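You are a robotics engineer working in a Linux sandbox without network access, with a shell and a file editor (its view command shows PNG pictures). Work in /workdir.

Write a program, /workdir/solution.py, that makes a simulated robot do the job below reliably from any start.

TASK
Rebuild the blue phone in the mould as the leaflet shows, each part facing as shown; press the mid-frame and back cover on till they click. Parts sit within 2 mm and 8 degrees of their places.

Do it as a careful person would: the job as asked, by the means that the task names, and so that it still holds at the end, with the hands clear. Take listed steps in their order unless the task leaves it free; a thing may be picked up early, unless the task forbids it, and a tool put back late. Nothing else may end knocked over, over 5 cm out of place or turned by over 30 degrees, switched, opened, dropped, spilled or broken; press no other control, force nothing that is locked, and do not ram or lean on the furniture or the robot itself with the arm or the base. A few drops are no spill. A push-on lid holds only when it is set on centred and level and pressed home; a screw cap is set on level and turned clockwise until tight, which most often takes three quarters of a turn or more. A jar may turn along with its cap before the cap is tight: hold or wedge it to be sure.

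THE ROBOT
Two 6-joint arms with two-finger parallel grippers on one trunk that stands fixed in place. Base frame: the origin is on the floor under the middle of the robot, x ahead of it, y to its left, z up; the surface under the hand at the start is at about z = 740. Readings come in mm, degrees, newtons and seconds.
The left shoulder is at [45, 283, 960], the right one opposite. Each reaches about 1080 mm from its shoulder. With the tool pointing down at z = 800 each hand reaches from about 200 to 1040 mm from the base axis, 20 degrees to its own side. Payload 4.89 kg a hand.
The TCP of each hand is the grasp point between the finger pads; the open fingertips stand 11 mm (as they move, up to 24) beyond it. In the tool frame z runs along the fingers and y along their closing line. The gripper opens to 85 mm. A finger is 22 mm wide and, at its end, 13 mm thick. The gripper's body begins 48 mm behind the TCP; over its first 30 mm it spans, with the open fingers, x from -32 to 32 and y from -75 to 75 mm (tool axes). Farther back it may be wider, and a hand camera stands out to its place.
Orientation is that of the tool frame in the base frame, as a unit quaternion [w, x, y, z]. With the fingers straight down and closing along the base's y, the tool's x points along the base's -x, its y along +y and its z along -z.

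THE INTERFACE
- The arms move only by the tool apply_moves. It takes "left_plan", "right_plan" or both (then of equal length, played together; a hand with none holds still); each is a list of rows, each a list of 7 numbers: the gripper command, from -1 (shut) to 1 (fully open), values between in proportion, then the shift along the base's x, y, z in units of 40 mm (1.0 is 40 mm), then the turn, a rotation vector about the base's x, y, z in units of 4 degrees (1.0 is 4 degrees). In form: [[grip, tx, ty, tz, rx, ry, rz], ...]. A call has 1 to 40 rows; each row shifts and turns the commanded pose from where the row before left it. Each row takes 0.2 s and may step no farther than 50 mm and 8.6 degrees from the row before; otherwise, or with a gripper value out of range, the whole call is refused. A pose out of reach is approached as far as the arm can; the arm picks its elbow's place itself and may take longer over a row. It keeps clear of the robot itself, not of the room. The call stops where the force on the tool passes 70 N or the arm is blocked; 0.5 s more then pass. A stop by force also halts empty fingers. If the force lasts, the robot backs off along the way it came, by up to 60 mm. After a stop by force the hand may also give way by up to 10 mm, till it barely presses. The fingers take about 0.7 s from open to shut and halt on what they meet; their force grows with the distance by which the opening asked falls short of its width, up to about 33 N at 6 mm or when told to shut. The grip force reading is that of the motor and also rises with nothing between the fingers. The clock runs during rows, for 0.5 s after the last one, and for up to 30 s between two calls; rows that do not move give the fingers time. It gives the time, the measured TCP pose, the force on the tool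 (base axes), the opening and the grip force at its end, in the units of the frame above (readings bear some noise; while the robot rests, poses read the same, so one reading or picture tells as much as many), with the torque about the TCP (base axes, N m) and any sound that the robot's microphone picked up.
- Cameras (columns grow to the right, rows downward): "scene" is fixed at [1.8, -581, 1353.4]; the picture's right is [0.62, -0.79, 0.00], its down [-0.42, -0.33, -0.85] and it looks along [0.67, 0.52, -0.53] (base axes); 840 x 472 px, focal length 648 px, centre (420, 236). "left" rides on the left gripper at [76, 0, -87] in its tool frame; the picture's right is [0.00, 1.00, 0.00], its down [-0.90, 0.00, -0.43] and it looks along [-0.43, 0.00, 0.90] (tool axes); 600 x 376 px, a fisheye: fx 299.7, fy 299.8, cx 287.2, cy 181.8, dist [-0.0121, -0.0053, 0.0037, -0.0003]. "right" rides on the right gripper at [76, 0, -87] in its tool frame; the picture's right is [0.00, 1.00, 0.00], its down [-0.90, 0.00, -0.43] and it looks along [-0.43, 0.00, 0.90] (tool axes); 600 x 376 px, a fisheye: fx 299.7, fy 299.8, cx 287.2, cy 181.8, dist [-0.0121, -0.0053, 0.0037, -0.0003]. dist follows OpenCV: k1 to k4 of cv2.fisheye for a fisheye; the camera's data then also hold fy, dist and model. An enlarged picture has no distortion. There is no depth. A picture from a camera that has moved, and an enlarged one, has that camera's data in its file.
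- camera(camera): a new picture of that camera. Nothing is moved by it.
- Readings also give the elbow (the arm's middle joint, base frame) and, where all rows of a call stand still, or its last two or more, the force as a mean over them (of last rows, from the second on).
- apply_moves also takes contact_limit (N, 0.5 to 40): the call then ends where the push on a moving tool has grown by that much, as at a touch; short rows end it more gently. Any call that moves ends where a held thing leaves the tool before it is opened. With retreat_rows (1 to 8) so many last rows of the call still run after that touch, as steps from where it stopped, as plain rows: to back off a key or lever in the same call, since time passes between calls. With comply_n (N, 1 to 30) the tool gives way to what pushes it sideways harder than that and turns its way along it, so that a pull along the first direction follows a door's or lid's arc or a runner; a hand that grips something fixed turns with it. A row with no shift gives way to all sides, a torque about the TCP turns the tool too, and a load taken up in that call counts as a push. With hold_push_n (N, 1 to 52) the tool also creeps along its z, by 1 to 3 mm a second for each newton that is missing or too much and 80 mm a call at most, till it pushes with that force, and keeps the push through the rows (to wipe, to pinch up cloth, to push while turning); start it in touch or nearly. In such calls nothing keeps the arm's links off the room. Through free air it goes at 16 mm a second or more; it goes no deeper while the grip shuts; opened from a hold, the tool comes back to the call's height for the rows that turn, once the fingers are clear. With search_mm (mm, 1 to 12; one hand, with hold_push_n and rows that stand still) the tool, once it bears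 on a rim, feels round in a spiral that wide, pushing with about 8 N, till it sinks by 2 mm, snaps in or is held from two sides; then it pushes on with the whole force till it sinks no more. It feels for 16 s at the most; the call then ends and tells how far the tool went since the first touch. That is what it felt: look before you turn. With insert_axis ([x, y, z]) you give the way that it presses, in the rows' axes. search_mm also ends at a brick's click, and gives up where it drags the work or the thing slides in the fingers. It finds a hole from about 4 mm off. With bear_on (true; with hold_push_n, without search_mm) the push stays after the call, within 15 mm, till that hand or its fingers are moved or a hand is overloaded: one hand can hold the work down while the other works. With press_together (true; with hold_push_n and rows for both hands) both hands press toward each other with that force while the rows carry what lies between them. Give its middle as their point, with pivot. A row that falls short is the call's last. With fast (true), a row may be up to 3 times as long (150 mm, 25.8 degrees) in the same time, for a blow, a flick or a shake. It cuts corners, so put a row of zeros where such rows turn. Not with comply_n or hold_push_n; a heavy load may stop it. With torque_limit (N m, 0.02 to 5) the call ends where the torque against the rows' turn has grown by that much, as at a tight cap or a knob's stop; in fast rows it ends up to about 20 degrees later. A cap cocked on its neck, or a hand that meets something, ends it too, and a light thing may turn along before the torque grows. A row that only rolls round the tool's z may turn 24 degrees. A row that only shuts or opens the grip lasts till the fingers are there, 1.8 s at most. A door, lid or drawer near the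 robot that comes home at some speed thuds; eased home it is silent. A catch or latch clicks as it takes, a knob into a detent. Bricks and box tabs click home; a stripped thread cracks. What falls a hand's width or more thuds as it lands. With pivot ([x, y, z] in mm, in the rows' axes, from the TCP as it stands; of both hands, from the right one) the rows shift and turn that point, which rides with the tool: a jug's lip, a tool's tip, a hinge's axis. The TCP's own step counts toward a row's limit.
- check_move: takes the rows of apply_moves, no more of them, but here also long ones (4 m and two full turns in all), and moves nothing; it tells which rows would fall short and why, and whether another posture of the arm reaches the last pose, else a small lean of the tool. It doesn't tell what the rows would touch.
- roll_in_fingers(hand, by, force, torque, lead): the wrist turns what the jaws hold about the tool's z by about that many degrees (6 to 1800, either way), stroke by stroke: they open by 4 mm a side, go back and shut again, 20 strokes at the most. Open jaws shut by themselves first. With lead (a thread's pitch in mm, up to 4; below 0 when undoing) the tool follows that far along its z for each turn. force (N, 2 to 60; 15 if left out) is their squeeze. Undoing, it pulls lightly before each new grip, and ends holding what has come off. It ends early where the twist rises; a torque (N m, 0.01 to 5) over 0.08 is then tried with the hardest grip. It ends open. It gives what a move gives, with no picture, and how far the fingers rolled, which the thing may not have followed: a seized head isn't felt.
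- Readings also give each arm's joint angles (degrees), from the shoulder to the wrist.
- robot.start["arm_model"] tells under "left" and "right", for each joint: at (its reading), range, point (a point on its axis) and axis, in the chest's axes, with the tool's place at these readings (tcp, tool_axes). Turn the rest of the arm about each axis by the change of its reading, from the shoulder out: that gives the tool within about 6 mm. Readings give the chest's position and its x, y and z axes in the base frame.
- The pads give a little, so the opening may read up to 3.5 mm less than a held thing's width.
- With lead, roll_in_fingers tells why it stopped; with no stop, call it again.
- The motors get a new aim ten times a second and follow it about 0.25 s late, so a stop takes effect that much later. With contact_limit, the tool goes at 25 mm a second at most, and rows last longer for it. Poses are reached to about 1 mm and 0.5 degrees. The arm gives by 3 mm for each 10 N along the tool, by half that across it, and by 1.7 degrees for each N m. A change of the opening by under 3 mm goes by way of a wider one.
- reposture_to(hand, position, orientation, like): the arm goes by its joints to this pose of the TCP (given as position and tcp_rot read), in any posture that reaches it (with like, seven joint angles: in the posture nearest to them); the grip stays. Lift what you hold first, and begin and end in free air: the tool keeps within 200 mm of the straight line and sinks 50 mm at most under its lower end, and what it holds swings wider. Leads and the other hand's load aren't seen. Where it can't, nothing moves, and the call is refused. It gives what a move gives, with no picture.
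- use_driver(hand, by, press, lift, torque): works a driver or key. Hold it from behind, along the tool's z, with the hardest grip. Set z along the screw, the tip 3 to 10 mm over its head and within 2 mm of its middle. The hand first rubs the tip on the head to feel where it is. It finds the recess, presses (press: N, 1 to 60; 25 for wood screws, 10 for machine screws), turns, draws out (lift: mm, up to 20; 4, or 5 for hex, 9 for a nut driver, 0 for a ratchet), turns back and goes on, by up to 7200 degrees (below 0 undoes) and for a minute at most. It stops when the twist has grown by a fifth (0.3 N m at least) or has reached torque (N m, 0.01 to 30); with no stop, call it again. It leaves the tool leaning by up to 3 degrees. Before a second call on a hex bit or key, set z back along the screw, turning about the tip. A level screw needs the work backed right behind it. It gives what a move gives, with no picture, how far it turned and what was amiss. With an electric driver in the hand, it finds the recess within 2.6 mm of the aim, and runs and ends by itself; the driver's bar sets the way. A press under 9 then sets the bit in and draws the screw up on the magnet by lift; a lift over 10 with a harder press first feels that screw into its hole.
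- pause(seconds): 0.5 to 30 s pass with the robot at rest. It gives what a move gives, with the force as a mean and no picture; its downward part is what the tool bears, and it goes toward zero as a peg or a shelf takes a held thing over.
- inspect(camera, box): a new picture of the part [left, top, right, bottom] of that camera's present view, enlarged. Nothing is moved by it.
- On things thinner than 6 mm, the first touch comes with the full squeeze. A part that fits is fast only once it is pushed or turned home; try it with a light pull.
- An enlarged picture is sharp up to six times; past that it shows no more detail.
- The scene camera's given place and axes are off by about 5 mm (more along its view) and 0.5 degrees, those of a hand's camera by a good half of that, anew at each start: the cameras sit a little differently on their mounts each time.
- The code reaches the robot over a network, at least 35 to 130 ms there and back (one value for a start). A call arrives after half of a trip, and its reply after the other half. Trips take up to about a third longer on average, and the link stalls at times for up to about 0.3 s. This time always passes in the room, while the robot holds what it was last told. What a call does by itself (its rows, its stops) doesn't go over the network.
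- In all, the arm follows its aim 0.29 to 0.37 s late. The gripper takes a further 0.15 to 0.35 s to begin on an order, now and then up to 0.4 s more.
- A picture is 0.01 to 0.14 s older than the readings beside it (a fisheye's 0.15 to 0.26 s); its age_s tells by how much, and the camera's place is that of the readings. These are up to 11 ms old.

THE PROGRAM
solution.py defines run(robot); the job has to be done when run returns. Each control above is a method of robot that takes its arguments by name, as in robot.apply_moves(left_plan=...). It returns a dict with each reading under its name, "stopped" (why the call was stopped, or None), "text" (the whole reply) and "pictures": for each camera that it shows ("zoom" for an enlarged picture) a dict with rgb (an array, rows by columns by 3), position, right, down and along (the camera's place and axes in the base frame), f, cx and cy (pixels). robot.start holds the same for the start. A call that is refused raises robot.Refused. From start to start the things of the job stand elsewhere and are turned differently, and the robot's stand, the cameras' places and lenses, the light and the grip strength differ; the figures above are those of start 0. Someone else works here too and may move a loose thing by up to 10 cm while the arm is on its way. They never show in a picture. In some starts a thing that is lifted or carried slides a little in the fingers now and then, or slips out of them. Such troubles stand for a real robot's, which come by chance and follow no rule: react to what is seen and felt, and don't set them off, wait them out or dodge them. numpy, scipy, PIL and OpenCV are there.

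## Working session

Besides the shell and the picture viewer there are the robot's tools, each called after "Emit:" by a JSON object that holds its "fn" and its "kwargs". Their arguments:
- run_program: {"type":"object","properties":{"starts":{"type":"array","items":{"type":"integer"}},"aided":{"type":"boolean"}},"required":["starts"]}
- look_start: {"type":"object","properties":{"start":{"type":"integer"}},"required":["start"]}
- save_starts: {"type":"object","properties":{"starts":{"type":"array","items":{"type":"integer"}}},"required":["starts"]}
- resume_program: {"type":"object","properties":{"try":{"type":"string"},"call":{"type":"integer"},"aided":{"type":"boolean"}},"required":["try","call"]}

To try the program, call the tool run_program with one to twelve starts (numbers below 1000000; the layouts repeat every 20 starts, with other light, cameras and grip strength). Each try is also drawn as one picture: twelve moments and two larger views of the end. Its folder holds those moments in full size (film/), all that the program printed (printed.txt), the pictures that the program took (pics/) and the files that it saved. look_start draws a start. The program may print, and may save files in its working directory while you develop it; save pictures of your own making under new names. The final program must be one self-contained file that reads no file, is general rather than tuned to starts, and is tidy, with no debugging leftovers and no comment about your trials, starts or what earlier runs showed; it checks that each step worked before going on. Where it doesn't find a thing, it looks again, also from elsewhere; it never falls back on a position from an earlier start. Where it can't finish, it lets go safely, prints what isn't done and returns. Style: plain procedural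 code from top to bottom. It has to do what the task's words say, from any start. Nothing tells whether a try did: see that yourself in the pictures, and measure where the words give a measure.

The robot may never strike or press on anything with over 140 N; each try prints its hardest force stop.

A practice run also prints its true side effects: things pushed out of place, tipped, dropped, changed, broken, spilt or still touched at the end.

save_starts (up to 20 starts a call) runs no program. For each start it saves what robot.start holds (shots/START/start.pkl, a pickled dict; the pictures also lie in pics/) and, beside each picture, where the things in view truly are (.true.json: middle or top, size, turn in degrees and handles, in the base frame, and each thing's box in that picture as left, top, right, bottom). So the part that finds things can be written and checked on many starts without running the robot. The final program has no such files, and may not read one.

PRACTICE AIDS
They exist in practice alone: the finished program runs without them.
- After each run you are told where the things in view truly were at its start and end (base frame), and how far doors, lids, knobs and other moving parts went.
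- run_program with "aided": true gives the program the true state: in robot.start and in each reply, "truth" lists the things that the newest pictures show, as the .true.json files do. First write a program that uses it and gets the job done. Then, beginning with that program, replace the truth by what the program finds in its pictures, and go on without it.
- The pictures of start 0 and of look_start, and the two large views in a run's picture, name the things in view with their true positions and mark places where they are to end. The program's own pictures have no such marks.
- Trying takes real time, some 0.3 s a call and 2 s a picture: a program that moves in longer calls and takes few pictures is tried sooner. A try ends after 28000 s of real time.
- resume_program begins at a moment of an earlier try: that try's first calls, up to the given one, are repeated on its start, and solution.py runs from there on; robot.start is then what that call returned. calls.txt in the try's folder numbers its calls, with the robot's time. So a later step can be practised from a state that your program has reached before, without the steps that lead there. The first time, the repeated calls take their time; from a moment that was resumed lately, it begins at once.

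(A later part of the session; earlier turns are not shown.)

```bash
cd /workdir && cat src/e_plan* src/f_find*
```

```text
# ---------------------------------------------------------------- planning
# Heights are mapped in the mould's axes. A grasp is the pose of the point between the fingertips.

MAP_CORNER, MAP_SHAPE, CELLS = np.array([-560, -340]), (1400, 2240), 2
GAP = 2.5


def is_small(name):
    return BODIES[name].radius < 15


def is_large(name):
    return BODIES[name].radius > 50


def centre_of(name):
    return carry(world.parts[name], BODIES[name].middle)


def others(name, among=None):
    return {other: world.parts[other] for other in (world.parts if among is None else among) if other != name}


def seat_of(name):
    """Where a part belongs."""
    if name == 'screen frame':
        return raised(world.mould, PAD)
    return world.parts['screen frame'] @ pose(SEATS[name])


def nearest_seat(name, place):
    """The seat, turned as far toward a pose as the part's symmetry allows."""
    turn = yaw_of(inv(seat_of(name)) @ place)
    return seat_of(name) @ pose(turn=(0, 0, turn - wrap(turn, SYMMETRY.get(name, 360))))


def cells_of(points):
    return np.clip(np.rint((points[..., :2] - MAP_CORNER) * CELLS), 0, np.array(MAP_SHAPE[::-1]) - 1).astype(np.int32)


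def paint(heights, piece, place):
    corners = carry(place, [(*corner, z) for corner in piece.outline for z in (piece.bottom, piece.top)])
    cells = cells_of(corners)
    low, high = cells.min(0), cells.max(0) + 1
    inside = cv2.fillConvexPoly(np.zeros((high - low)[::-1], np.uint8), cv2.convexHull(cells - low), 1) > 0
    top = np.full(inside.shape, corners[:, 2].max())
    if abs(place[2, 2]) > 0.5:
        origin = carry(place, (0, 0, piece.top if place[2, 2] > 0 else piece.bottom))
        spots = np.dstack(np.meshgrid(*map(np.arange, low, high))) / CELLS + MAP_CORNER
        top = np.minimum(top, origin[2] - (spots - origin[:2]) @ place[:2, 2] / place[2, 2])
    window = heights[low[1]:high[1], low[0]:high[0]]
    window[inside] = np.maximum(window, top)[inside]


def height_map(parts):
    heights = np.full(MAP_SHAPE, TABLE, np.float32)
    heights[:(BENCH_EDGE - MAP_CORNER[1]) * CELLS] = -100
    for piece in [prism(rectangle(*fixture[:4]), TABLE, fixture[4]) for fixture in FIXTURES] + BODIES['mould'].prisms:
        paint(heights, piece, np.eye(4))
    for name, place in parts.items():
        for piece in BODIES[name].prisms:
            paint(heights, piece, inv(world.mould) @ place)
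    return heights


def widened(heights, margin):
    return cv2.dilate(heights, np.ones((int(2 * margin * CELLS) + 1,) * 2, np.uint8))


def clearance(heights, points):
    """How high points of the base frame are above the map."""
    local = on_bench(points)
    cells = cells_of(local)
    return local[..., 2] - heights[cells[..., 1], cells[..., 0]]


def hand_points(width):
    """Points under the fingers, as they go between this width and GAP more a side, and under the rest of the hand."""
    outward = np.linspace(0, GAP + 13, 9)
    fingers = [(x, side * (width / 2 + y), -max(0, y - GAP - 7) / 4)
               for x in np.linspace(-11, 11, 11) for y in outward for side in (-1, 1)]
    flanks = [(x, side * (width / 2 + y), z)
              for x in (-11, 11) for y in outward[::2] for z in (-3, -6, -10, -15) for side in (-1, 1)]
    links = [(x, side * (width / 2 + 32), -40) for x in (-20, 20) for side in (-1, 1)]
    body = [(x, y, -54) for x in (-32, 0, 32) for y in (-75, -40, 0, 40, 75)]
    camera = [(x, y, -75) for x in (60, 105) for y in (-28, 28)]
    wrist = [(x, y, z) for x, y in circle(0, 0, 110)[::2] for z in (-160, -300)]
    return np.array(fingers + flanks + links + body + camera + wrist)


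def leaflet_overlap(points, part):
    """How far points reach to where the leaflet may lean; it can't stand before the part."""
    local = on_bench(points)
    foot = max(LEAFLET_FOOT, on_bench(part)[1] + 10)
    return max(0, (local[:, 1] - foot - 0.7 * (local[:, 2] - TABLE)).max())


def hull_points(name):
    """Points along the edges of the shape that the fingers meet."""
    body = BODIES[name]
    outline = body.prisms[0].outline if name == 'motor' else rectangle(0, 0, *body.size[:2], 0.3)
    return solid([prism(outline, 0, min(body.size[2], max(4.0, body.prisms[0].top)))], 1).points


def leading(flags):
    """How many flags are set before the first that isn't."""
    return np.argmin(np.r_[flags, False])


def grasp_frames(name, plain):
    """Axes for a hand that closes across the part: plain ones, or those that are skewed or pitched against it."""
    yaws = range(0, 360, 15 if name == 'motor' else 90)
    turns = [(yaw, pitch) for yaw in yaws for pitch in range(-165, 181, 15) if plain == (pitch == 0)]
    if is_small(name) and not plain:
        turns += [(yaw, 0) for yaw in range(0, 360, 15) if yaw not in yaws]
    centre = world.parts[name] @ pose(BODIES[name].middle)
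    frames = [(pitch, centre @ pose(turn=(0, 0, yaw)) @ DOWN @ pose(turn=(0, pitch, 0))) for yaw, pitch in turns]
    return [(pitch, frame) for pitch, frame in frames if tilt_of(frame @ DOWN) < 56]


def grasps(name, plain):
    """Grasps in each of those frames, slid along the pads and as deep as there is room and need."""
    around = {other: place for other, place in others(name).items()
              if (name, other) != ('back cover', 'mid-frame') or other not in world.placed}
    points, heights = carry(world.parts[name], hull_points(name)), height_map(around)
    tight, roomy = widened(heights, 1), widened(heights, 2.5)
    rises = GRIP_HEIGHTS.get(name, 0) + np.arange(0, 10, 0.5)
    found = []
    for pitch, frame in grasp_frames(name, plain):
        local = carry(inv(frame), points)
        longest = abs(local[:, 0]).max() + 7
        for slide in np.linspace(-longest, longest, 2 * int(longest / (1.5 if is_small(name) else 3)) + 1):
            under, near = (local[abs(local[:, 0] - slide) < half] for half in (10, 12.5))
            if len(under) < 6 or np.ptp(near[:, 1]) > 76:
                continue
            width = np.ptp(near[:, 1])
            sides = [under[abs(under[:, 1] - end) < 0.6] for end in (under[:, 1].min(), under[:, 1].max())]
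            deepest = frame @ pose((slide, near[:, 1].min() + width / 2, under[:, 2].max()))
            swept = carry(deepest, hand_points(width)) - rises[:, None, None] * deepest[:3, 2]
            free = clearance(tight, swept).min(1) > -0.4
            if not free[-1]:
                continue
            step = len(free) - leading(free[::-1])
            bite = under[:, 2].max() - max(0, rises[step]) - max(side[:, 2].min() for side in sides)
            if bite > 0.9 and width - np.ptp(under[:, 1]) < 0.5:
                found.append(SimpleNamespace(
                    pose=deepest @ pose((0, 0, -rises[step])), width=width, pitch=pitch, slide=slide, rise=rises[step],
                    bite=bite, length=min(np.ptp(side[:, 0]) for side in sides),
                    grounded=clearance(heights, swept[step]).min() < 0.2,
                    cramp=np.clip(-0.4 - clearance(roomy, swept[step]).min(), 0, 2),
                    leaflet=leaflet_overlap(swept[step], frame[:3, 3])))
    return found


def release_height(name, fingers, heights):
    """How high over its seat a part is let go, so that neither it nor these points of the fingers touch anything."""
    return max(REST_HEIGHTS.get(name, RIM - FLOOR), -clearance(heights, fingers).min()) + 0.7


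def greatest_lean(pitch):
    """How far the hand can lean near the bench, which is less where that brings its camera down."""
    return 55 if pitch > 0 else 28


def tried(tips):
    """About how many grasps or pushes have already failed near this pose."""
    return sum(np.exp(-norm(six_of(inv(tips) @ failed) / [4, 4, 4, 20, 20, 20])) for failed in world.failed)


def best_grasp(hand, name, to_seat, plain):
    """The best grasp. Its seat is where the part can go straight away, or None if it has to be laid down first.

    One camera can't tell how deep a small part sits in the fingers, so it goes to its seat only from a grasp in which
    its underside is flush with the fingertips, both having stood on the same ground.
    """
    place = world.parts[name]
    in_phone = widened(height_map(others(name, world.placed)), 1)
    options = [grasp for grasp in grasps(name, plain) if abs(wrist_turn(hand, grasp.pose)) < WRIST_RANGE]
    for grasp in options:
        grasp.flush = plain and tilt_of(place) < 0.01 and grasp.rise == 0 and grasp.grounded
        grasp.seat, onward = None, 12
        if to_seat and plain and abs(grasp.slide) < 40 and (grasp.flush or not is_small(name)):
            for turn in range(0, 360, SYMMETRY.get(name, 360)):
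                seat = seat_of(name) @ pose(turn=(0, 0, turn))
                end = seat @ inv(place) @ grasp.pose
                drop = release_height(name, carry(end, hand_points(grasp.width)), in_phone)
                twist = abs(wrist_turn(hand, end))
                if twist < WRIST_RANGE and drop + twist / 150 < onward:
                    grasp.seat, onward = seat, drop + twist / 150
        grasp.cost = (onward + 3 * max(0, 3.4 - grasp.bite) + 0.3 * max(0, 9 - grasp.length) * (name != 'motor')
                      + 0.1 * abs(grasp.slide) + grasp.cramp + 0.2 * grasp.leaflet + 6 * tried(grasp.pose)
                      + abs(wrist_turn(hand, grasp.pose)) / 150 + tilt_of(grasp.pose @ DOWN) / 20
                      + abs(grasp.pitch) / 30 + max(0, abs(grasp.pitch) - greatest_lean(grasp.pitch)) / 8)
    return min(options, key=lambda grasp: grasp.cost, default=None)


def choose_grasp(hand, name, to_seat):
    options = [best_grasp(hand, name, to_seat, True)]
    if options[0] is None or options[0].cost > 16:
        options.append(best_grasp(hand, name, to_seat, False))
    return min(filter(None, options), key=lambda grasp: grasp.cost, default=None)


def choose_push(hand, name):
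    """Where the shut fingertips, upright or on their edge, best start to push a part toward free room, and how far."""
    points, centre = carry(world.parts[name], hull_points(name)), centre_of(name)
    heights, all_heights = height_map(others(name)), height_map(world.parts)
    tight, own = widened(heights, 1), np.where(all_heights > heights, all_heights, -100)
    outward = (points - centre) * [1, 1, 0] / (norm((points - centre)[:, :2], axis=1)[:, None] + 1e-9)
    core, rings = points - 1.5 * outward, np.vstack([points + far * outward for far in (5, 10, 15)])
    core[:, 2] += 1 + np.clip(-clearance(heights, core), 0, 3)
    steps, fingers, options = np.arange(-14, 24), hand_points(-2 * GAP), []
    for yaw in range(0, 360, 15):
        frame = upright((*centre[:2], points[:, 2].min()), yaw)
        way, local = frame[:3, 0], carry(inv(frame), points)
        room = leading(clearance(heights, core + np.arange(1, 19)[:, None, None] * way).min(1) > 0)
        if room < 5 or abs(wrist_turn(hand, frame)) > WRIST_RANGE:
            continue
        for slide in np.linspace(local[:, 1].min() - 9, local[:, 1].max() + 9, 13):
            for pitch, edge in (0, -11), (45, 11):
                rear = local[abs(local[:, 1] - slide) < 12, 0].min()
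                tips = frame @ pose((rear, slide, 0), (0, pitch, 0)) @ pose((edge, 0, 0))
                swept = carry(tips, fingers) + steps[:, None, None] * way
                around, part = -clearance(tight, swept).min(1), -clearance(own, swept).min(1)
                for rise in np.arange(0.8, part.max() - 1.2, 0.7):
                    start = max(0, np.argmax(part > rise) - 3)
                    distance = min(room, leading(around[start:] < rise) - 4)
                    if distance >= 5:
                        end = carry(pose(distance * way), rings)
                        push = SimpleNamespace(pose=raised(pose(steps[start] * way) @ tips, rise), width=-2 * GAP,
                                               bite=part.max() - rise, grounded=False, flush=False,
                                               shift=(distance + 3) * way)
                        push.cost = (40 * np.mean(clearance(heights, end) < 0) - distance / 3 - 4 * min(push.bite, 3)
                                     + clearance(heights, core + distance * way).mean() / 3 + pitch / 30
                                     + 3 * abs(slide) / BODIES[name].radius + 6 * tried(push.pose)
                                     + 0.3 * leaflet_overlap(swept[-1], centre))
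                        options.append(push)
                        break
    return min(options, key=lambda push: push.cost, default=None)


def free_spot(name, turn):
    """A pose for a part, turned by a multiple of 90 from the mould, on a clear flat piece of the bench nearby."""
    heights = height_map({})
    heights[height_map({**others(name), 'mould': raised(world.mould, 1)}) > heights] = 100
    spots = np.mgrid[-290:291:5, -150:121:5].reshape(2, -1).T
    cells = tuple(cells_of(spots).T[::-1])
    cost = norm(spots - 0.7 * on_bench(centre_of(name))[:2], axis=1)
    for margin, weight in (24, 30 if is_small(name) else 1), (15, 10), (4, 100):
        room = np.int32(CELLS * (BODIES[name].size[:2] + 2 * margin))
        kernel = np.ones(room if turn % 180 else room[::-1], np.uint8)
        ground = cv2.dilate(heights, kernel)[cells]
        cost += weight * (ground - cv2.erode(heights, kernel)[cells])
    cost += 100 * np.maximum(0, ground)
    return world.mould @ pose((*spots[cost.argmin()], ground[cost.argmin()]), (0, 0, turn))


# ---------------------------------------------------------------- finding things

TILES = [(x, y, TABLE + 4) for x, rows in zip((-285, -95, 95, 285), (1, -1, 1, -1)) for y in (-90, 95)[::rows]]
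LEAST_MERIT = {'back cover': 0.75, 'motor': 0.85, 'mould': 0.9}


def convincing(name, found):
    return found is not None and found.support > 0.45 and merit(found) > LEAST_MERIT.get(name, 1.15)


def blockers(name, held=()):
    """The bodies at the mould that may hide a thing."""
    places = {'mould': world.mould, **others(name, world.placed), **dict(held)}
    return [(BODIES[other], place) for other, place in places.items() if other != name]


def find_mould(hand):
    for x, y in [(540, 0), (540, 250), (400, -100), (680, -100), (400, 150)]:
        point = np.array([x, y, BENCH_HEIGHT - TABLE])
        move(hand, viewpoint(hand, point, 0, 430, 16), rest=2)
        found = recognise([look(hand, point, 270)], 'mould', point, 190, 15)
        if convincing('mould', found):
            return pose((*found.pose[:2, 3], point[2]), (0, 0, yaw_of(found.pose)))
    raise Trouble('the mould was not found')


def calibrate(hand):
    """Corrects the camera's mount, and the mould's pose, by views with the wrist turned four ways."""
    centre, sights = world.mould[:3, 3], []
    for turn in (-135, -45, 45, 135):
        view = view_from(hand, centre, 100, easy_yaw(hand, centre) + turn, 250, 13)
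        found = recognise([view], 'mould', centre, 25, 15)
        if convincing('mould', found):
            sights.append((view.camera, inv(view.camera) @ found.pose))
    if len(sights) < 3:
        raise Trouble('the mould could not be seen well enough')

    def misfit(x):
        mould = pose((*x[6:8], centre[2]), (0, 0, x[8]))
        errors = [six_of(inv(mould) @ camera @ pose_of(x[:6]) @ seen) * [1, 1, 1, 4, 4, 4] for camera, seen in sights]
        return np.r_[np.ravel(errors), x[:6] * [0.1, 0.1, 0.1, 1.5, 1.5, 1.5]]

    x = least_squares(misfit, np.r_[np.zeros(6), centre[:2], yaw_of(world.mould)], loss='soft_l1').x
    hand.mount = hand.mount @ pose_of(x[:6])
    world.mould = pose((*x[6:8], centre[2]), (0, 0, x[8]))


def gauge_fingertips(hand):
    """Touches the bare pad and looks at the mould, to learn where the fingertips end in the camera's picture."""
    hand.asked, errors = 12, []
    tool = upright(carry(world.mould, (0, 0, PAD + tip_length(12))), square_yaw(hand, world.mould[:3, 3]))
    travel(hand, raised(tool, 8), CLEAR_HEIGHT)
    for _ in range(3):
        if touch(hand, raised(tool, -5)):
            found = fit([look(hand, world.mould[:3, 3], 85)], 'mould', world.mould, spread(3, 0.3), 4)
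            if found.support > 0.5:
                errors.append(carry(inv(hand.aim) @ found.pose, (0, 0, PAD))[2] - tip_length(hand.opening))
        back_off(hand, 5)
    if not errors:
        raise Trouble('the fingertips could not be gauged on the mould')
    hand.mount = raised(hand.mount, -np.mean(errors))


def wide_views(points, turn):
    views = []
    for point in points:
        hand = hand_for(point)
        views.append((point, view_from(hand, point, 155, wrap(yaw_of(world.mould), 90) + turn, 400, 16)))
    return views


def sightings(name, views, lean):
    """Where a part may lie, going by wide views, the likeliest point first."""
    body, taken = BODIES[name], height_map(others(name)) - height_map({})
    guesses, points = [], []
    for point, view in views:
        for score, guess in search(view, name, point, 105, lean, 4):
            x, y, _ = spot = on_bench(carry(guess, body.middle))
            if abs(x) < 400 and BENCH_EDGE < y < LEAFLET_FOOT + 25:
                guesses.append((score - 0.2 * (taken[tuple(cells_of(spot)[::-1])] > 0), guess, view))
    guesses.sort(key=lambda guess: -guess[0])
    fits = [(score, fit([view], name, guess, spread(5, 12), 1.3 * pixel_size(body)))
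            for score, guess, view in guesses[:6]]
    for _, found in sorted(fits, key=lambda pair: -2 * pair[0] - merit(pair[1])):
        point = carry(found.pose, body.middle)
        if all(norm(point - other) > 12 for other in points):
            points.append(point)
    return points[:3]


def places_to_look(name, survey):
    """Yields points where a part may lie, looking ever more widely."""
    if name in world.parts:
        last = centre_of(name)
        yield last
        yield from sightings(name, wide_views([last], 0), 180)
    if survey:
        yield from sightings(name, survey, 40)
        yield from sightings(name, survey, 180)
    for turn in (0, 90, -90):
        yield from sightings(name, wide_views(carry(world.mould, TILES), turn), 180)


def settled(views, name, found):
    """A part's pose, laid exactly flat if it lies face up over level ground."""
    body, heights = BODIES[name], height_map(others(name))
    underside = carry(found.pose, hull_points(name) * [1, 1, 0])
    ground = underside[:, 2] - clearance(heights, underside)
    level = np.mean(ground > ground.max() - 0.1) > 0.9
    if not level or tilt_of(found.pose) > 150 / body.radius or abs(found.pose[2, 3] - ground.max()) > 5:
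        return found.pose
    flat = pose((*found.pose[:2, 3], ground.max()), (0, 0, yaw_of(found.pose)))
    flat = fit(views, name, flat, spread((2, 2, 1), (0.1, 0.1, 3)), 1.5, blockers(name)).pose
    return pose((*flat[:2, 3], ground.max()), (0, 0, yaw_of(flat)))


def find(name, survey=()):
    """Measures how a part lies."""
    for point in places_to_look(name, survey):
        views = close_views(point, 1.1 * BODIES[name].radius + 22)
        found = recognise(views, name, point, 22, 60, blockers(name))
        if found is None or merit(found) < 1.4:
            found = max(filter(None, [found, recognise(views, name, point, 22, 180, blockers(name))]),
                        key=merit, default=None)
        if convincing(name, found):
            world.parts[name] = settled(views, name, found)
            return
    raise Trouble(f'the {name} was not found')
```

```bash
cd /workdir && cat src/g_handle* src/h_job* tail_dev.py tail_res.py dev.py summ.py build.sh
```

```text
# ---------------------------------------------------------------- handling
# A hold is the pose of a part in the tool's axes, and whether that is known well enough to seat the part.

SQUEEZE = 3


def holding(hand):
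    return hand.opening > hand.asked + 1.4


def let_go(hand):
    set_opening(hand, hand.opening + 2 * GAP)
    back_off(hand, 30)


def deviation(name, place, target):
    """How far a part's corners are from those of a target pose: at most sideways, and their heights over it."""
    corners = hull_points(name)
    errors = carry(inv(target) @ place, corners) - corners
    return norm(errors[:, :2], axis=1).max(), errors[:, 2]


def watch(hand, name, hold, view, leeway):
    """Measures the held part anew. A small one that has slid by more than leeway is no longer known."""
    doubt = spread((1.5, 1.5, 0.02), (0.3, 0.3, 1 if name == 'motor' else 3)) if is_small(name) else spread(3, 6)
    found = fit([view], name, hand.aim @ hold.pose, doubt, 2.5 if is_small(name) else 5)
    place = inv(hand.aim) @ found.pose
    slid = is_small(name) and deviation(name, place, hold.pose)[0] > leeway
    hold.known &= holding(hand) and found.support > 0.45 and not slid
    if hold.known:
        hold.pose = place


def approach(hand, name, grasp):
    """Brings the open fingers round a part, after a last look at it. Tells whether they got there."""
    body, tool = BODIES[name], grasp.pose @ pose((0, 0, -tip_length(grasp.width)))
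    hand.asked = grasp.width + 2 * GAP
    if travel(hand, tool @ pose((0, 0, -35)), CLEAR_HEIGHT) or touch(hand, tool @ pose((0, 0, -12)), 4):
        return False
    doubt = spread((1.5, 1.5, 0.3), (0.5, 0.5, 2)) if is_small(name) else spread(1.5, 1.5)
    found = fit([look(hand, centre_of(name), body.radius + 10)], name, world.parts[name], doubt, 2.5, blockers(name))
    shift = (found.pose @ inv(world.parts[name]) @ grasp.pose)[:3, 3] - grasp.pose[:3, 3]
    if found.support < 0.4 or norm(shift) > 4 or norm(six_of(inv(tool) @ hand.aim)[3:]) > 3:
        return False
    tool, world.parts[name] = pose(0.7 * shift) @ tool, pose(0.7 * shift) @ world.parts[name]
    move(hand, tool @ pose((0, 0, -8)))
    beyond = 2.5 * grasp.grounded
    short = touch(hand, tool @ pose((0, 0, beyond)))
    grasp.flush &= short > 0
    return short - beyond < min(2.2, grasp.bite)


def pick(hand, name, grasp):
    """Takes hold of a part and lifts it. Gives the hold, or None if the fingers didn't get it."""
    if approach(hand, name, grasp):
        for asked in grasp.width - SQUEEZE - np.array([0, 3.2, 6.4]):
            if not holding(hand):
                set_opening(hand, max(0, asked))
    if not holding(hand) or hand.opening > grasp.width + 3:
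        if hand.asked < grasp.width:
            set_opening(hand, grasp.width + 2 * GAP)
        back_off(hand, 30)
        return None
    hold = SimpleNamespace(pose=inv(hand.aim) @ world.parts[name], known=grasp.flush or not is_small(name))
    if grasp.flush:
        hold.pose[2, 3] = tip_length(hand.opening)
    watch(hand, name, hold, look(hand, centre_of(name), BODIES[name].radius + 8), 4)
    move(hand, raised(hand.aim, 25), stride=12)
    if hold.known:
        watch(hand, name, hold, look(hand, (hand.aim @ hold.pose)[:3, 3], BODIES[name].radius + 8), 0.6)
    return hold


def take_to(hand, name, hold, goal):
    """Carries a held part to a pose of the hand, low but clear of all that lies on the bench."""
    hanging = [tool[2, 3] - carry(tool @ hold.pose, hull_points(name))[:, 2].min() for tool in (hand.aim, goal)]
    return travel(hand, goal, 28 + max(tip_length(hand.opening), *hanging))


def lay_down(hand, name, hold):
    """Lays a held part on a free spot, as nearly face up and as nearly turned to its seat as the hand can."""
    pitch = np.degrees(np.arctan2(hold.pose[0, 2], -hold.pose[2, 2]))
    lean = pose(turn=(0, np.clip(pitch, -greatest_lean(-1), greatest_lean(1)), 0))
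    options = []
    for turn in (0, 90, 180, 270):
        spot = free_spot(name, turn)
        tool = upright((0, 0, 0), yaw_of(spot @ inv(hold.pose))) @ lean
        corners = carry(tool @ hold.pose, hull_points(name))
        tool[:3, 3] = spot[:3, 3] - (*corners[:, :2].mean(0), corners[:, 2].min())
        reach = leaflet_overlap(carry(tool, hand_points(hand.opening)), spot[:3, 3])
        twist = abs(wrist_turn(hand, tool))
        options.append((abs(wrap(turn)) / 2 + twist / 3 + 1000 * (twist > WRIST_RANGE - 10) + 20 * reach, tool))
    tool = min(options, key=lambda option: option[0])[1]
    take_to(hand, name, hold, raised(tool, 12))
    if holding(hand):
        touch(hand, raised(tool, -4), 1.5)


def bring_to_seat(hand, name, hold, seat):
    """Steers a held part by sight to just over its seat, and tells whether it is there."""
    base = 'mould' if is_large(name) else 'screen frame'
    home = world.mould if is_large(name) else world.parts[base]
    in_phone = widened(height_map(others(name, world.placed)), 1)
    if take_to(hand, name, hold, raised(seat @ inv(hold.pose), 12)):
        return False
    spare = 0
    for attempt in range(14):
        view = look(hand, seat[:3, 3], max(45, BODIES[name].radius + 12))
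        watch(hand, name, hold, view, 0.6)
        tips = seat @ inv(hold.pose) @ pose((0, 0, tip_length(hand.opening)))
        height = release_height(name, carry(tips, hand_points(hand.opening)), in_phone) + spare
        found = fit([view], base, home, spread(1.2, 0.15), 3, blockers(base, {name: hand.aim @ hold.pose}))
        if not hold.known or height > 8 or found.support < 0.3:
            break
        target = raised(found.pose @ inv(home) @ seat, height)
        sideways, heights = deviation(name, hand.aim @ hold.pose, target)
        if sideways < 0.4 + 0.025 * attempt and abs(heights.mean()) < 0.9:
            return True
        error = six_of(inv(hand.aim) @ target @ inv(hold.pose))
        goal = hand.aim @ pose_of(error * (1 if norm(error[:3]) > 2 else 0.5))
        spare += 0.6 * bool(move(hand, raised(goal, 3), goal, stride=3, rest=2, contact_limit=3))
    move(hand, raised(hand.aim, 20), stride=10)
    return False


def nudge(hand, name, push):
    world.failed.append(push.pose)
    if approach(hand, name, push):
        touch(hand, pose(push.shift) @ hand.aim, 2)
        world.parts[name] = pose(0.6 * push.shift) @ world.parts[name]
    back_off(hand, 30)


def move_part(name, to_seat):
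    """Picks a part up and puts it down again: in its seat if that is asked and can be done, else on a free spot.

    Tells whether it was let go over its seat or has fallen there. Otherwise the part has been looked for anew.
    """
    hand = hand_for(centre_of(name))
    grasp = choose_grasp(hand, name, to_seat)
    push = choose_push(hand, name) if grasp is None or grasp.cost > 22 else None
    if push:
        nudge(hand, name, push)
        find(name)
        return False
    if grasp is None:
        raise Trouble(f'there is no room to grasp the {name}')
    hold, seated = pick(hand, name, grasp), False
    if hold is None:
        world.failed.append(grasp.pose)
    else:
        seated = hold.known and grasp.seat is not None and bring_to_seat(hand, name, hold, grasp.seat)
        if not seated and holding(hand):
            lay_down(hand, name, hold)
        place = hand.aim @ hold.pose
        world.parts[name] = grasp.seat if seated else raised(place, -clearance(height_map(others(name)), place[:3, 3]))
        let_go(hand)
    if not seated:
        find(name)
        place = world.parts[name]
        seated = to_seat and hold is not None and deviation(name, place, nearest_seat(name, place))[0] < 3
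    return seated


def clicked():
    return 'snap' in world.sounds or 'click' in world.sounds


def press(name):
    """Presses a part on until it clicks, in its middle, since a push near an end would lever the clips open."""
    hand, top = world.hand, carry(world.parts[name], (0, 0, BODIES[name].size[2]))
    tool = raised(upright(top, square_yaw(hand, top)), tip_length(0))
    hand.asked = 0
    travel(hand, raised(tool, 10), CLEAR_HEIGHT)
    touch(hand, raised(tool, -4))
    for force in (10, 14, 20, 28):
        if not clicked():
            play(hand, [[0] * 6] * 6, hold_push_n=force)
    back_off(hand, 25)
    hand.aim = reading(hand.side)
    return clicked()


# ---------------------------------------------------------------- the job

ORDER = ['screen frame', *SEATS]
PRESSED = ['mid-frame', 'back cover']
ATTEMPTS = 10


def align(views, name, place):
    """Corrects the views' cameras by a thing whose pose is known."""
    for view in views:
        found = fit([view], name, place, spread(2, 0.2), 4.5, blockers(name))
        if found.support > 0.35:
            view.camera, view.play = place @ inv(found.pose) @ view.camera, 0.1


def misplaced(names, headroom=0):
    """Looks at parts in the phone, and gives those that aren't in their seats."""
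    seats = np.array([seat_of(name)[:3, 3] for name in names])
    radius = max(BODIES[name].radius for name in names)
    views = close_views(seats[0] + (0, 0, 3), max(radius + 10, 35))
    wrong = []
    align(views, *(('mould', world.mould) if is_large(names[0]) else ('screen frame', world.parts['screen frame'])))
    for name in names:
        found = fit(views, name, world.parts[name], spread(1.5, 4), 2.5, blockers(name))
        seat = nearest_seat(name, found.pose)
        sideways, heights = deviation(name, found.pose, seat)
        if found.support < 0.4 or sideways > 1.6 or heights.max() > 1.2 + headroom:
            wrong.append(name)
        elif name == 'screen frame':
            world.parts[name] = pose((*found.pose[:2, 3], seat[2, 3]), (0, 0, yaw_of(found.pose)))
            align(views, name, world.parts[name])
        else:
            world.parts[name] = seat
    return wrong


def check_phone(names, headroom=0):
    """Takes the parts that two looks show out of their seats off the list of placed ones."""
    for name in misplaced(names, headroom):
        if misplaced([name], headroom):
            world.placed.remove(name)
            find(name)


def footprint(name):
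    return cv2.convexHull(np.float32(carry(world.parts[name], hull_points(name))[:, :2]))


def in_the_way(name):
    """Whether a loose part lies on the mould or on another part."""
    x, y, z = on_bench(carry(world.parts[name], hull_points(name))).T
    below = [other for other in others(name) if centre_of(other)[2] < centre_of(name)[2]]
    return (((abs(x) < 48) & (abs(y) < 80) & (z > 1)).any()
            or any(cv2.intersectConvexConvex(footprint(name), footprint(other))[0] > 20 for other in below))


def put_aside(name):
    for _ in range(ATTEMPTS):
        if not in_the_way(name):
            return
        move_part(name, False)
    raise Trouble(f'the {name} could not be put aside')


def prepare():
    """Finds the mould and the parts, calibrates both hands and clears the mould."""
    move(world.idle, rest_pose(world.idle))
    world.mould = find_mould(world.hand)
    calibrate(world.hand)
    change_hands()
    calibrate(world.hand)
    survey = wide_views(carry(world.mould, TILES[::world.hand.sign]), 0)
    for name in sorted(ORDER, key=lambda name: -BODIES[name].radius):
        find(name, survey)
    for name in sorted(ORDER, key=lambda name: -centre_of(name)[2]):
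        put_aside(name)
    gauge_fingertips(world.hand)
    change_hands()
    gauge_fingertips(world.hand)


def assemble():
    attempts = dict.fromkeys(ORDER, 0)
    while len(world.placed) < len(ORDER):
        name = next(name for name in ORDER if name not in world.placed)
        attempts[name] += 1
        if attempts[name] > ATTEMPTS:
            raise Trouble(f'the {name} could not be seated')
        world.sounds = ''
        if not move_part(name, True):
            continue
        world.placed.append(name)
        if name not in PRESSED:
            check_phone(world.placed[:])
            continue
        check_phone([name], 4)
        if name in world.placed and not press(name):
            world.placed.remove(name)
            put_aside(name)
            if name == 'mid-frame':
                check_phone(world.placed[:])
    if 'pop' in world.sounds:
        del world.placed[-len(PRESSED):]
        raise Trouble('a clip has popped open')


def clear_hands():
    """Sets down what the working hand may still hold, and takes the hand away."""
    hand = world.hand
    if holding(hand):
        touch(hand, raised(hand.aim, -80), 2)
        let_go(hand)
    hand.asked = min(85, max(hand.asked, hand.opening))
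    move(hand, raised(hand.aim, max(0, BENCH_HEIGHT + 200 - hand.aim[2, 3])), rest_pose(hand))


def run(robot):
    world.robot, world.reply = robot, robot.start
    world.parts, world.placed, world.failed, world.sounds = {}, [], [], ''
    world.hand, world.idle = new_hand('left'), new_hand('right')
    try:
        prepare()
        assemble()
        print('The phone is rebuilt.')
    except (Trouble, robot.Refused) as trouble:
        print(f'Stopped: {trouble}. Not done:', ', '.join(name for name in ORDER if name not in world.placed))
    clear_hands()


import pickle,time,sys
np.set_printoptions(suppress=True,precision=2,linewidth=200)
VIEWS=[]; TRUTH={}; STATES=[]
NAMES={'screen frame':'pocketed screen frame','logic board':'blue logic board','jack':'headphone jack module','earpiece':'silver earpiece module','camera':'square rear camera','speaker':'black and white loudspeaker','port board':'green port board','motor':'round vibration motor','battery':'yellow-banded battery','mid-frame':'small mid-frame','back cover':'blue back cover'}
LOG=open('log.txt','w'); T0=time.process_time()
def log(*a): print(f'[{world.robot.n}]',*a,file=LOG,flush=True)
def note(r):
    t=r.get('truth') or []
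    if isinstance(t,dict): t=t.get('things',[])
    for x in t: TRUTH[x['name']]=x
class Spy:
    def __init__(s,r): s.r=r; s.start=r.start; s.Refused=r.Refused; s.n=0; note(r.start)
    def __getattr__(s,k):
        def f(**a):
            r=getattr(s.r,k)(**a); note(r); s.n+=1
            if r.get('heard'): log('HEARD',r['heard'])
            if r.get('stopped'): log('   stop',sys._getframe(3).f_code.co_name,sys._getframe(4).f_code.co_name,str(r['stopped'])[:110],r.get(world.hand.side+'_wrist_force'))
            return r
        return f
def tr(name):
    t=TRUTH.get(NAMES.get(name)); return t and (t['centre'],t['yaw'],t['tilt'])
_look=look
def look(hand,point,radius):
    v=_look(hand,point,radius); v.n=len(VIEWS)
    VIEWS.append(dict(png=cv2.imencode('.jpg',v.rgb.astype(np.uint8),[1,96])[1],f=v.f,centre=v.centre,camera=v.camera,aim=hand.aim,mount=hand.mount,opening=hand.opening,side=hand.side,call=world.robot.n,fits=[],truth=dict(TRUTH),by=sys._getframe(1).f_code.co_name,point=point,parts=dict(world.parts),placed=list(world.placed),mould=getattr(world,'mould',None)))
    return v
_fit=fit
def fit(views,name,guess,*a):
    r=_fit(views,name,guess,*a); by=sys._getframe(1).f_code.co_name
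    if by in ('watch','approach','bring_to_seat','misplaced','align','gauge_fingertips'):
        for v in views: VIEWS[v.n]['fits'].append((name,VIEWS[v.n]['camera']@inv(v.camera)@r.pose))
        if by!='align' or r.support<.6: log('   ',by,'v',views[0].n,name,f's{r.support:.2f} c{r.colour:.2f}',six_of(inv(guess)@r.pose),tr(name) if by in ('misplaced','approach') else '')
    return r
_rec=recognise
def recognise(views,name,*a):
    r=_rec(views,name,*a)
    if r:
        for v in views: VIEWS[v.n]['fits'].append((name,r.pose))
        log('  recognise v',views[0].n,name,f's{r.support:.2f} c{r.colour:.2f}',carry(r.pose,BODIES[name].middle),f'yaw {yaw_of(r.pose):.1f} tilt {tilt_of(r.pose):.1f}',tr(name))
    else: log('  recognise v',views[0].n,name,None,tr(name))
    return r
_dev=deviation
def deviation(name,place,target):
    r=_dev(name,place,target); by=sys._getframe(1).f_code.co_name
    if by!='watch': log('      dev',by,name,f'side {r[0]:.2f} h {r[1].min():.2f}..{r[1].max():.2f}',six_of(inv(target)@place))
    return r
def traced(fn,show):
    f=globals()[fn]
    def g(*a):
        r=f(*a); log(fn,*show(r,*a)); return r
    globals()[fn]=g
traced('find',lambda r,n,*a:(n,centre_of(n),f'yaw {yaw_of(world.parts[n]):.1f} tilt {tilt_of(world.parts[n]):.1f}',tr(n),f'cpu {time.process_time()-T0:.0f}'))
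traced('sightings',lambda r,n,v,l:(n,l,np.array(r).round().tolist()))
traced('calibrate',lambda r,h:(h.side,six_of(h.mount),six_of(world.mould)))
traced('gauge_fingertips',lambda r,h:(h.side,six_of(h.mount)))
traced('choose_grasp',lambda r,h,n,t:(h.side,n,r and (' '.join(f'{k} {float(v):.1f}' for k,v in vars(r).items() if k not in('pose','seat')),'direct' if r.seat is not None else 'INDIRECT',f'wrist {wrist_turn(h,r.pose):.0f} lean {tilt_of(r.pose@DOWN):.0f}')))
traced('choose_push',lambda r,h,n:(h.side,n,r and (f'bite {r.bite:.1f} cost {r.cost:.1f} lean {tilt_of(r.pose@DOWN):.0f}',r.shift)))
traced('touch',lambda r,*a:(f'short {r:.1f}',))
traced('approach',lambda r,*a:(r,))
traced('pick',lambda r,h,n,g:(n,r and (r.known,six_of(DOWN@pose((0,0,-tip_length(h.opening)))@r.pose)),h.asked,h.opening,world.reply[h.side+'_finger_force']))
traced('release_height',lambda r,*a:()) if 0 else None
traced('lay_down',lambda r,h,n,*a:(n,on_bench(h.aim[:3,3]),holding(h)))
traced('bring_to_seat',lambda r,h,n,hold,s:(n,r,hold.known,holding(h),'height',((h.aim@hold.pose)[2,3]-s[2,3]).round(1)))
traced('misplaced',lambda r,*a:(r,))
traced('press',lambda r,*a:(r,))
_mp=move_part
def move_part(name,to_seat):
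    STATES.append((world.robot.n,name,pickle.dumps({k:v for k,v in vars(world).items() if k not in('robot','reply')}))); log('==== move_part',name,to_seat,'clock',world.reply['clock'])
    return _mp(name,to_seat)
_run=run
def run(robot):
    try: _run(Spy(robot))
    finally:
        pickle.dump(VIEWS,open('views.pkl','wb')); pickle.dump(STATES,open('states.pkl','wb')); log('END',[(n,tr(n)) for n in ORDER]); print('calls',world.robot.n,'views',len(VIEWS),'cpu',round(time.process_time()-T0))


def resume(robot,run_dir,call):
    st=[s for s in pickle.load(open(f'/workdir/runs/{run_dir}/states.pkl','rb')) if s[0]==call][-1]
    vars(world).update(pickle.loads(st[2])); world.robot=Spy(robot); world.robot.n=call
    world.reply=world.robot.pause(seconds=.5)
def dump():
    pickle.dump(VIEWS,open('views.pkl','wb')); pickle.dump(STATES,open('states.pkl','wb'))
import glob,sys,time,pickle
for f in sorted(glob.glob('/workdir/src/[a-z]_*.py')): exec(compile(open(f).read(),f,'exec'))
from data import load,NAMES
from mont import mont
np.set_printoptions(suppress=True,precision=2,linewidth=200)
KEY=dict(frame='screen frame',board='logic board',jack='jack',ear='earpiece',cam='camera',spk='speaker',port='port board',motor='motor',batt='battery',mid='mid-frame',cover='back cover',mould='mould')
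def mkview(z,HE=np.eye(4)):
    C=np.eye(4); C[:3,:3]=Rotation.from_matrix(np.c_[z['right'],z['down'],z['along']]).as_matrix(); C[:3,3]=z['position']
    rgb=z['rgb'].astype(np.float32)
    return SimpleNamespace(rgb=rgb,smooth=cv2.GaussianBlur(rgb,(0,0),.8),f=z['f'],centre=np.array([z['cx'],z['cy']])-.5,camera=C@HE,fingers=[],play=.6)
def overlay(view,items,crop=None,size=300,blockers=()):
    im=view.rgb[...,::-1].astype(np.uint8).copy(); k=2; im=cv2.resize(im,None,fx=k,fy=k,interpolation=cv2.INTER_CUBIC); c=None
    for name,P in items:
        seen=inv(view.camera)@P; b=BODIES[name]
        e=visible_edges(b,seen,[(o,inv(view.camera)@p) for o,p in [*blockers,*view.fingers]])
        uv=(pixels(view,carry(seen,e[0]))+.5)*k-.5
        for u in uv: cv2.circle(im,tuple(np.int32(np.clip(u,-1e4,1e4)*16)),24,(0,255,0) if c is None else (255,0,255),-1,cv2.LINE_AA,4)
        if c is None: m=carry(seen,b.middle); c=pixels(view,m)*k; r=int(view.f*k*(crop or b.radius*1.3+3)/m[2])
    if c is not None and crop!=0:
        im=cv2.getRectSubPix(im,(2*r,2*r),(float(c[0]),float(c[1])))
    return cv2.resize(im,(size,size*im.shape[0]//im.shape[1]),interpolation=cv2.INTER_AREA)
def label(im,s):
    for i,l in enumerate(s.split('\n')): cv2.putText(im,l,(3,14+15*i),0,.45,(0,0,0),3); cv2.putText(im,l,(3,14+15*i),0,.45,(0,255,255),1)
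    return im
def loadviews(d):
    out=[]
    for z in pickle.load(open(glob.glob(f'/workdir/runs/{d}*')[0]+'/views.pkl' if '/' not in d else d,'rb')):
        out.append(z)
    return out
def V(z):
    rgb=cv2.imdecode(z['png'],1).astype(np.float32)
    h=SimpleNamespace(aim=z['aim'],opening=z['opening'])
    return SimpleNamespace(rgb=rgb,smooth=cv2.GaussianBlur(rgb,(0,0),.8),f=z['f'],centre=z['centre'],camera=z['camera'],fingers=finger_bodies(h),play=.6)
def show(d,idx,cols=4,size=400,crop=0,out='v/a.png',dots=True):
    L=loadviews(d); ims=[]
    for i in idx:
        z=L[i]; im=overlay(V(z),z['fits'] if dots else [],crop=crop,size=size); ims.append(label(np.ascontiguousarray(im[::-1,::-1]),str(i)))
    mont(ims,out,cols,flip=False)
import sys,glob,re
for d in sorted(glob.glob(f'/workdir/runs/{sys.argv[1]}*'),key=lambda d:int(d.split('start')[-1])):
    try: L=open(d+'/log.txt').read().split('\n')
    except Exception: print(d,'no log'); continue
    out=[]; cur=None; n=0
    for l in L:
        m=re.match(r'\[(\d+)\] (.*)',l)
        if not m: continue
        c,t=m.group(1),m.group(2).strip()
        if t.startswith('==== move_part'):
            w=t.split(); nm=' '.join(w[2:-3]); out.append(f'| {nm.split()[0][:5]}'+('' if w[-3]=='True' else '(aside)')); n=0
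        elif t.startswith('choose_grasp'):
            if 'INDIRECT' in t and 'aside' not in out[-1]: out.append('ind')
            if t.endswith('None'): out.append('NOGRASP')
        elif t.startswith('choose_push'): out.append(f'PUSH@{c}')
        elif t.startswith('approach False'): out.append(f'APPR@{c}')
        elif t.startswith('pick') and ' None ' in t: out.append(f'MISS@{c}')
        elif t.startswith('pick') and 'False' in t: out.append('unk')
        elif t.startswith('dev bring'): n+=1
        elif t.startswith('bring_to_seat') and not t.startswith('bring_to_seat v'): out.append(f'{n}' if 'True True True' in t else f'BRING{n}@{c}')
        elif t.startswith('stop') and 'left the tool' in t: out.append(f'SLIP@{c}')
        elif t.startswith('stop') and 'changed by as much' not in t: out.append(f'STOP@{c}')
        elif t.startswith('stop bring'): out.append('c')
        elif t.startswith('misplaced [') and t!='misplaced []': out.append('?'+t[10:].replace("'",''))
        elif t.startswith('HEARD'): out.append(t[6:])
        elif t.startswith('press False'): out.append(f'NOCLICK@{c}')
        elif t.startswith('recognise v'):
            s=re.search(r' s([\d.]+) c(-?[\d.]+)',t)
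            if not s or float(s.group(1))<.5 or float(s.group(1))+float(s.group(2))<1.15: out.append('~'+t.split()[3][:3])
    p=open(d+'/printed.txt').read().strip().split('\n')
    print(d.split('/')[-1],' '.join(out),'=>',p[-2][:90] if len(p)>1 else '',p[-1][:80]); print()
#!/bin/sh
cat src/[a-z]_*.py "$@" > solution.py && python -m pyflakes solution.py 2>/dev/null | grep -v redefinition; python -c "import ast;ast.parse(open('solution.py').read())"; wc -l solution.py
```

```bash
cd /workdir && git add -A src tail_dev.py summ.py >/dev/null 2>&1; git commit -qm "second" ; python summ.py 016; ls runs | tail -12; cut -c1-230 runs/016_start13/log.txt | tail -70
```

```text
016_start1 ~cam ~cam ~cam ~cam ~cam ~cam ~cam ~cam | motor(aside) | batte(aside) | scree c c 7 | logic c c 11 | camer APPR@225 MISS@226 | camer 2 | earpi ind unk | earpi 2 | jack ind unk | jack 5 | motor 6 | port 2 | speak c 6 | batte 4 | mid-f 6 snap | back c 5 snap => The phone is rebuilt. calls 483 views 185 cpu 162

016_start2 | logic(aside) | scree 5 | logic 5 | camer BRING0@185 | camer 5 | earpi 4 | jack APPR@245 MISS@246 | jack 3 | motor 6 ?[jack] | port 3 ?[jack] | speak BRING0@340 | speak 3 | batte SLIP@380 BRING0@380 | mid-f 5 snap | back 6 snap => The phone is rebuilt. calls 451 views 171 cpu 113

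016_start3 | back(aside) | scree c 7 | logic SLIP@159 BRING0@159 ~log ~log | logic 4 | camer APPR@197 MISS@198 | camer 3 | earpi APPR@227 MISS@228 | earpi 5 | jack 3 | motor 7 | port 5 ?[jack] | speak unk | speak unk | speak 5 ?[camera] | batte c 8 | mid-f ind | mid-f SLIP@457 BRING0@457 ~mid ~mid | mid-f 8 snap | back c 7 snap => The phone is rebuilt. calls 539 views 207 cpu 148

016_start8 | scree(aside) | scree SLIP@129 SLIP@132 unk | scree c 8 | logic ind | logic c 14 | camer 6 | earpi 13 | jack APPR@303 MISS@304 | jack unk | jack 3 ?[jack] | motor c 8 | port ind unk | port 11 ?[jack] | speak c 4 ?[jack] | batte unk | batte 3 | mid-f 10 snap | back c 3 snap => The phone is rebuilt. calls 570 views 220 cpu 133

016_start13 ~mot ~mot ~mot ~mot | camer(aside) NOGRASP PUSH@88 | camer(aside) APPR@102 MISS@103 | camer(aside) NOGRASP PUSH@107 | camer(aside) unk ~cam ~cam ~cam ~cam ~cam ~cam ~cam ~cam ~cam ~cam ~cam ~cam ~cam ~cam ~cam ~cam ~cam ~cam ~cam ~cam ~cam ~cam | camer(aside) NOGRASP PUSH@234 => Stopped: there is no room to grasp the camera. Not done: screen frame, logic board, camera calls 235 views 101 cpu 270

016_start19 | earpi(aside) NOGRASP PUSH@84 | earpi(aside) NOGRASP PUSH@95 | earpi(aside) NOGRASP PUSH@106 | earpi(aside) PUSH@117 | earpi(aside) NOGRASP PUSH@128 | earpi(aside) NOGRASP PUSH@139 | earpi(aside) NOGRASP PUSH@150 => Stopped: there is no room to grasp the earpiece. Not done: screen frame, logic board, came calls 151 views 57 cpu 112

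011_start0
012_start0
013_start0
013_start4
014_start0
015_start0
016_start1
016_start13
016_start19
016_start2
016_start3
016_start8
[90] touch short 0.0
[91]     approach v 41 camera s0.99 c0.74 [-1.5   1.06 -0.09  0.26  0.3   0.11] ([466.0, -82.0, 752.0], -133.0, 0)
[93] touch short 0.0
[93] approach True
[94] touch short 0.0
[99]   recognise v 42 camera s0.74 c0.68 [461.49 -83.85 753.56] yaw -134.3 tilt 1.1 ([462.0, -83.0, 752.0], -134.0, 0)
[99] find camera [461.85 -84.02 751.63] yaw -134.2 tilt 0.0 ([462.0, -83.0, 752.0], -134.0, 0) cpu 120
[99] ==== move_part camera False clock 297.1
[99] choose_grasp right camera ('width 15.3 pitch 0.0 slide 8.1 rise 0.0 bite 4.0 length 0.9 grounded 1.0 cramp 2.0 leaflet 0.0 flush 0.0 cost 17.8', 'INDIRECT', 'wrist 81 lean 0')
[101] touch short 0.0
[102]     approach v 44 camera s0.31 c0.12 [-0.58 -0.05 -0.03 -0.26 -0.17  0.35] ([462.0, -83.0, 752.0], -134.0, 0)
[102] approach False
[103] pick camera None 20.310008855565513 20.5 0.0
[107]   recognise v 45 camera s0.72 c0.65 [461.82 -82.94 753.55] yaw -134.2 tilt 1.3 ([462.0, -83.0, 752.0], -134.0, 0)
[107]   recognise v 45 camera s0.72 c0.65 [461.82 -82.94 753.55] yaw -134.2 tilt 1.2 ([462.0, -83.0, 752.0], -134.0, 0)
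[107] find camera [462.15 -83.11 751.63] yaw -134.4 tilt 0.0 ([462.0, -83.0, 752.0], -134.0, 0) cpu 126
[107] ==== move_part camera False clock 314.9
[107] choose_grasp right camera None
[107] choose_push right camera ('bite 3.0 cost -6.4 lean 45', array([20.28, -5.44, -0.  ]))
[109] touch short 0.0
[110]     approach v 47 camera s0.99 c0.85 [ 0.74 -0.38 -0.   -0.03 -0.04  0.32] ([462.0, -83.0, 752.0], -134.0, 0)
[112] touch short 0.0
[112] approach True
[113] touch short 0.0
[118]   recognise v 48 camera s0.75 c0.68 [475.09 -83.4  754.68] yaw -131.3 tilt 1.8 ([477.0, -83.0, 752.0], -131.0, 0)
[118] find camera [475.71 -83.75 751.63] yaw -131.6 tilt 0.0 ([477.0, -83.0, 752.0], -131.0, 0) cpu 130
[118] ==== move_part camera False clock 350.2
[118] choose_grasp right camera ('width 15.5 pitch 0.0 slide -4.9 rise 0.0 bite 4.0 length 1.1 grounded 1.0 cramp 0.0 leaflet 0.0 flush 0.0 cost 15.6', 'INDIRECT', 'wrist -111 lean 0')
[120] touch short 0.0
[121]     approach v 50 camera s0.69 c0.44 [ 0.96  0.51  0.05  0.52 -0.42  0.31] ([477.0, -83.0, 752.0], -131.0, 0)
[123]    stop touch g stopped in row 11 (right hand): the force on the tool changed by as much as was asked; the commanded pose now  [0.1, 0.0, -0.4]
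[123] touch short 1.3
[123] approach True
[125]     watch v 51 camera s0.63 c0.34 [ 0.16 -0.28 -0.    0.23 -0.15  0.21] 
[126] pick camera (False, array([ -4.92,  -0.01,   1.14,   0.  ,   0.  , -45.  ])) 12.543492699173385 16.8 16.1
[128]    stop touch g stopped in row 10 (right hand): the force on the tool changed by as much as was asked; the commanded pose now  [0.4, -0.2, 0.5]
[128] touch short 4.1
[128] lay_down camera [  18.43 -111.49   14.52] True
[134]   recognise v 52 camera s0.41 c0.25 [376.71 -68.46 733.14] yaw -90.4 tilt 3.1 ([374.0, -64.0, 743.0], -90.0, 0)
[134]   recognise v 52 camera s0.50 c0.48 [374.21 -67.01 737.65] yaw -89.9 tilt 2.3 ([374.0, -64.0, 743.0], -90.0, 0)
[136] sightings camera 180 [[376.0, -65.0, 740.0], [361.0, -106.0, 748.0], [433.0, -71.0, 741.0]]
[140]   recognise v 55 camera s0.47 c0.45 [374.74 -67.52 739.88] yaw -89.9 tilt 2.4 ([374.0, -64.0, 743.0], -90.0, 0)
[140]   recognise v 55 camera s0.46 c0.43 [377.58 -66.89 738.43] yaw -90.0 tilt 2.6 ([374.0, -64.0, 743.0], -90.0, 0)
[144]   recognise v 57 camera s0.23 c0.47 [ 373.99 -111.68  724.87] yaw 110.3 tilt 66.5 ([374.0, -64.0, 743.0], -90.0, 0)
[144]   recognise v 57 camera s0.54 c0.43 [ 362.94 -107.46  743.14] yaw 172.3 tilt 90.6 ([374.0, -64.0, 743.0], -90.0, 0)
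[148]   recognise v 59 camera s0.33 c0.57 [440.44 -81.98 745.42] yaw 21.5 tilt 58.4 ([374.0, -64.0, 743.0], -90.0, 0)
[148]   recognise v 59 camera s0.38 c0.17 [429.42 -80.67 762.9 ] yaw 0.1 tilt 91.0 ([374.0, -64.0, 743.0], -90.0, 0)
[166] sightings camera 180 [[377.0, -64.0, 741.0], [557.0, -70.0, 746.0], [552.0, -27.0, 746.0]]
[170]   recognise v 69 camera s0.29 c0.32 [377.84 -67.73 739.84] yaw 178.2 tilt 11.6 ([374.0, -64.0, 743.0], -90.0, 0)
[170]   recognise v 69 camera s0.48 c0.45 [377.25 -67.02 742.65] yaw -89.7 tilt 2.7 ([374.0, -64.0, 743.0], -90.0, 0)
[174]   recognise v 71 camera s0.23 c0.07 [545.6  -75.14 758.15] yaw -32.7 tilt 74.3 ([374.0, -64.0, 743.0], -90.0, 0)
[174]   recognise v 71 camera s0.53 c0.16 [552.93 -67.5  749.61] yaw 0.9 tilt 119.9 ([374.0, -64.0, 743.0], -90.0, 0)
[178]   recognise v 73 camera s0.00 c0.00 [550.85 -21.81 726.47] yaw 127.9 tilt 60.9 ([374.0, -64.0, 743.0], -90.0, 0)
[178]   recognise v 73 camera s0.29 c0.32 [539.59 -22.1  759.76] yaw -71.6 tilt 76.1 ([374.0, -64.0, 743.0], -90.0, 0)
[196] sightings camera 180 [[546.0, -19.0, 754.0], [439.0, -18.0, 755.0], [541.0, -71.0, 744.0]]
[200]   recognise v 83 camera s0.00 c0.00 [549.55 -25.07 734.17] yaw 118.9 tilt 60.2 ([374.0, -64.0, 743.0], -90.0, 0)
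[200]   recognise v 83 camera s0.33 c0.16 [541.01 -21.93 758.76] yaw 106.5 tilt 116.7 ([374.0, -64.0, 743.0], -90.0, 0)
[204]   recognise v 85 camera s0.19 c0.43 [439.37 -20.14 754.54] yaw -170.1 tilt 26.9 ([374.0, -64.0, 743.0], -90.0, 0)
[204]   recognise v 85 camera s0.27 c0.26 [432.66 -22.88 755.85] yaw -85.1 tilt 85.4 ([374.0, -64.0, 743.0], -90.0, 0)
[208]   recognise v 87 camera s0.23 c0.19 [543.24 -74.79 762.6 ] yaw 87.7 tilt 71.8 ([374.0, -64.0, 743.0], -90.0, 0)
[208]   recognise v 87 camera s0.22 c0.03 [542.78 -73.3  757.27] yaw -72.2 tilt 90.7 ([374.0, -64.0, 743.0], -90.0, 0)
[226] sightings camera 180 [[435.0, -82.0, 754.0], [545.0, -82.0, 755.0], [373.0, -62.0, 745.0]]
[230]   recognise v 97 camera s0.45 c0.46 [439.05 -79.84 752.06] yaw 0.4 tilt 50.0 ([374.0, -64.0, 743.0], -90.0, 0)
[230]   recognise v 97 camera s0.20 c0.34 [431.41 -79.5  762.78] yaw -103.9 tilt 104.3 ([374.0, -64.0, 743.0], -90.0, 0)
[234]   recognise v 99 camera s0.85 c0.59 [543.04 -79.9  745.78] yaw 90.1 tilt 74.6 ([374.0, -64.0, 743.0], -90.0, 0)
[234] find camera [543.04 -79.9  745.78] yaw 90.1 tilt 74.6 ([374.0, -64.0, 743.0], -90.0, 0) cpu 270
[234] ==== move_part camera False clock 674.2
[234] choose_grasp right camera None
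[234] choose_push right camera None
[235] END [('screen frame', ([369.0, -158.0, 745.0], -6.0, 4)), ('logic board', ([391.0, 56.0, 751.0], -129.0, 15)), ('camera', ([374.0, -64.0, 743.0], -90.0, 0)), ('earpiece', ([444.0, 17.0, 742.0], 48.0, 0)), ('jack', ([440.0, -bash: git: command not found
```

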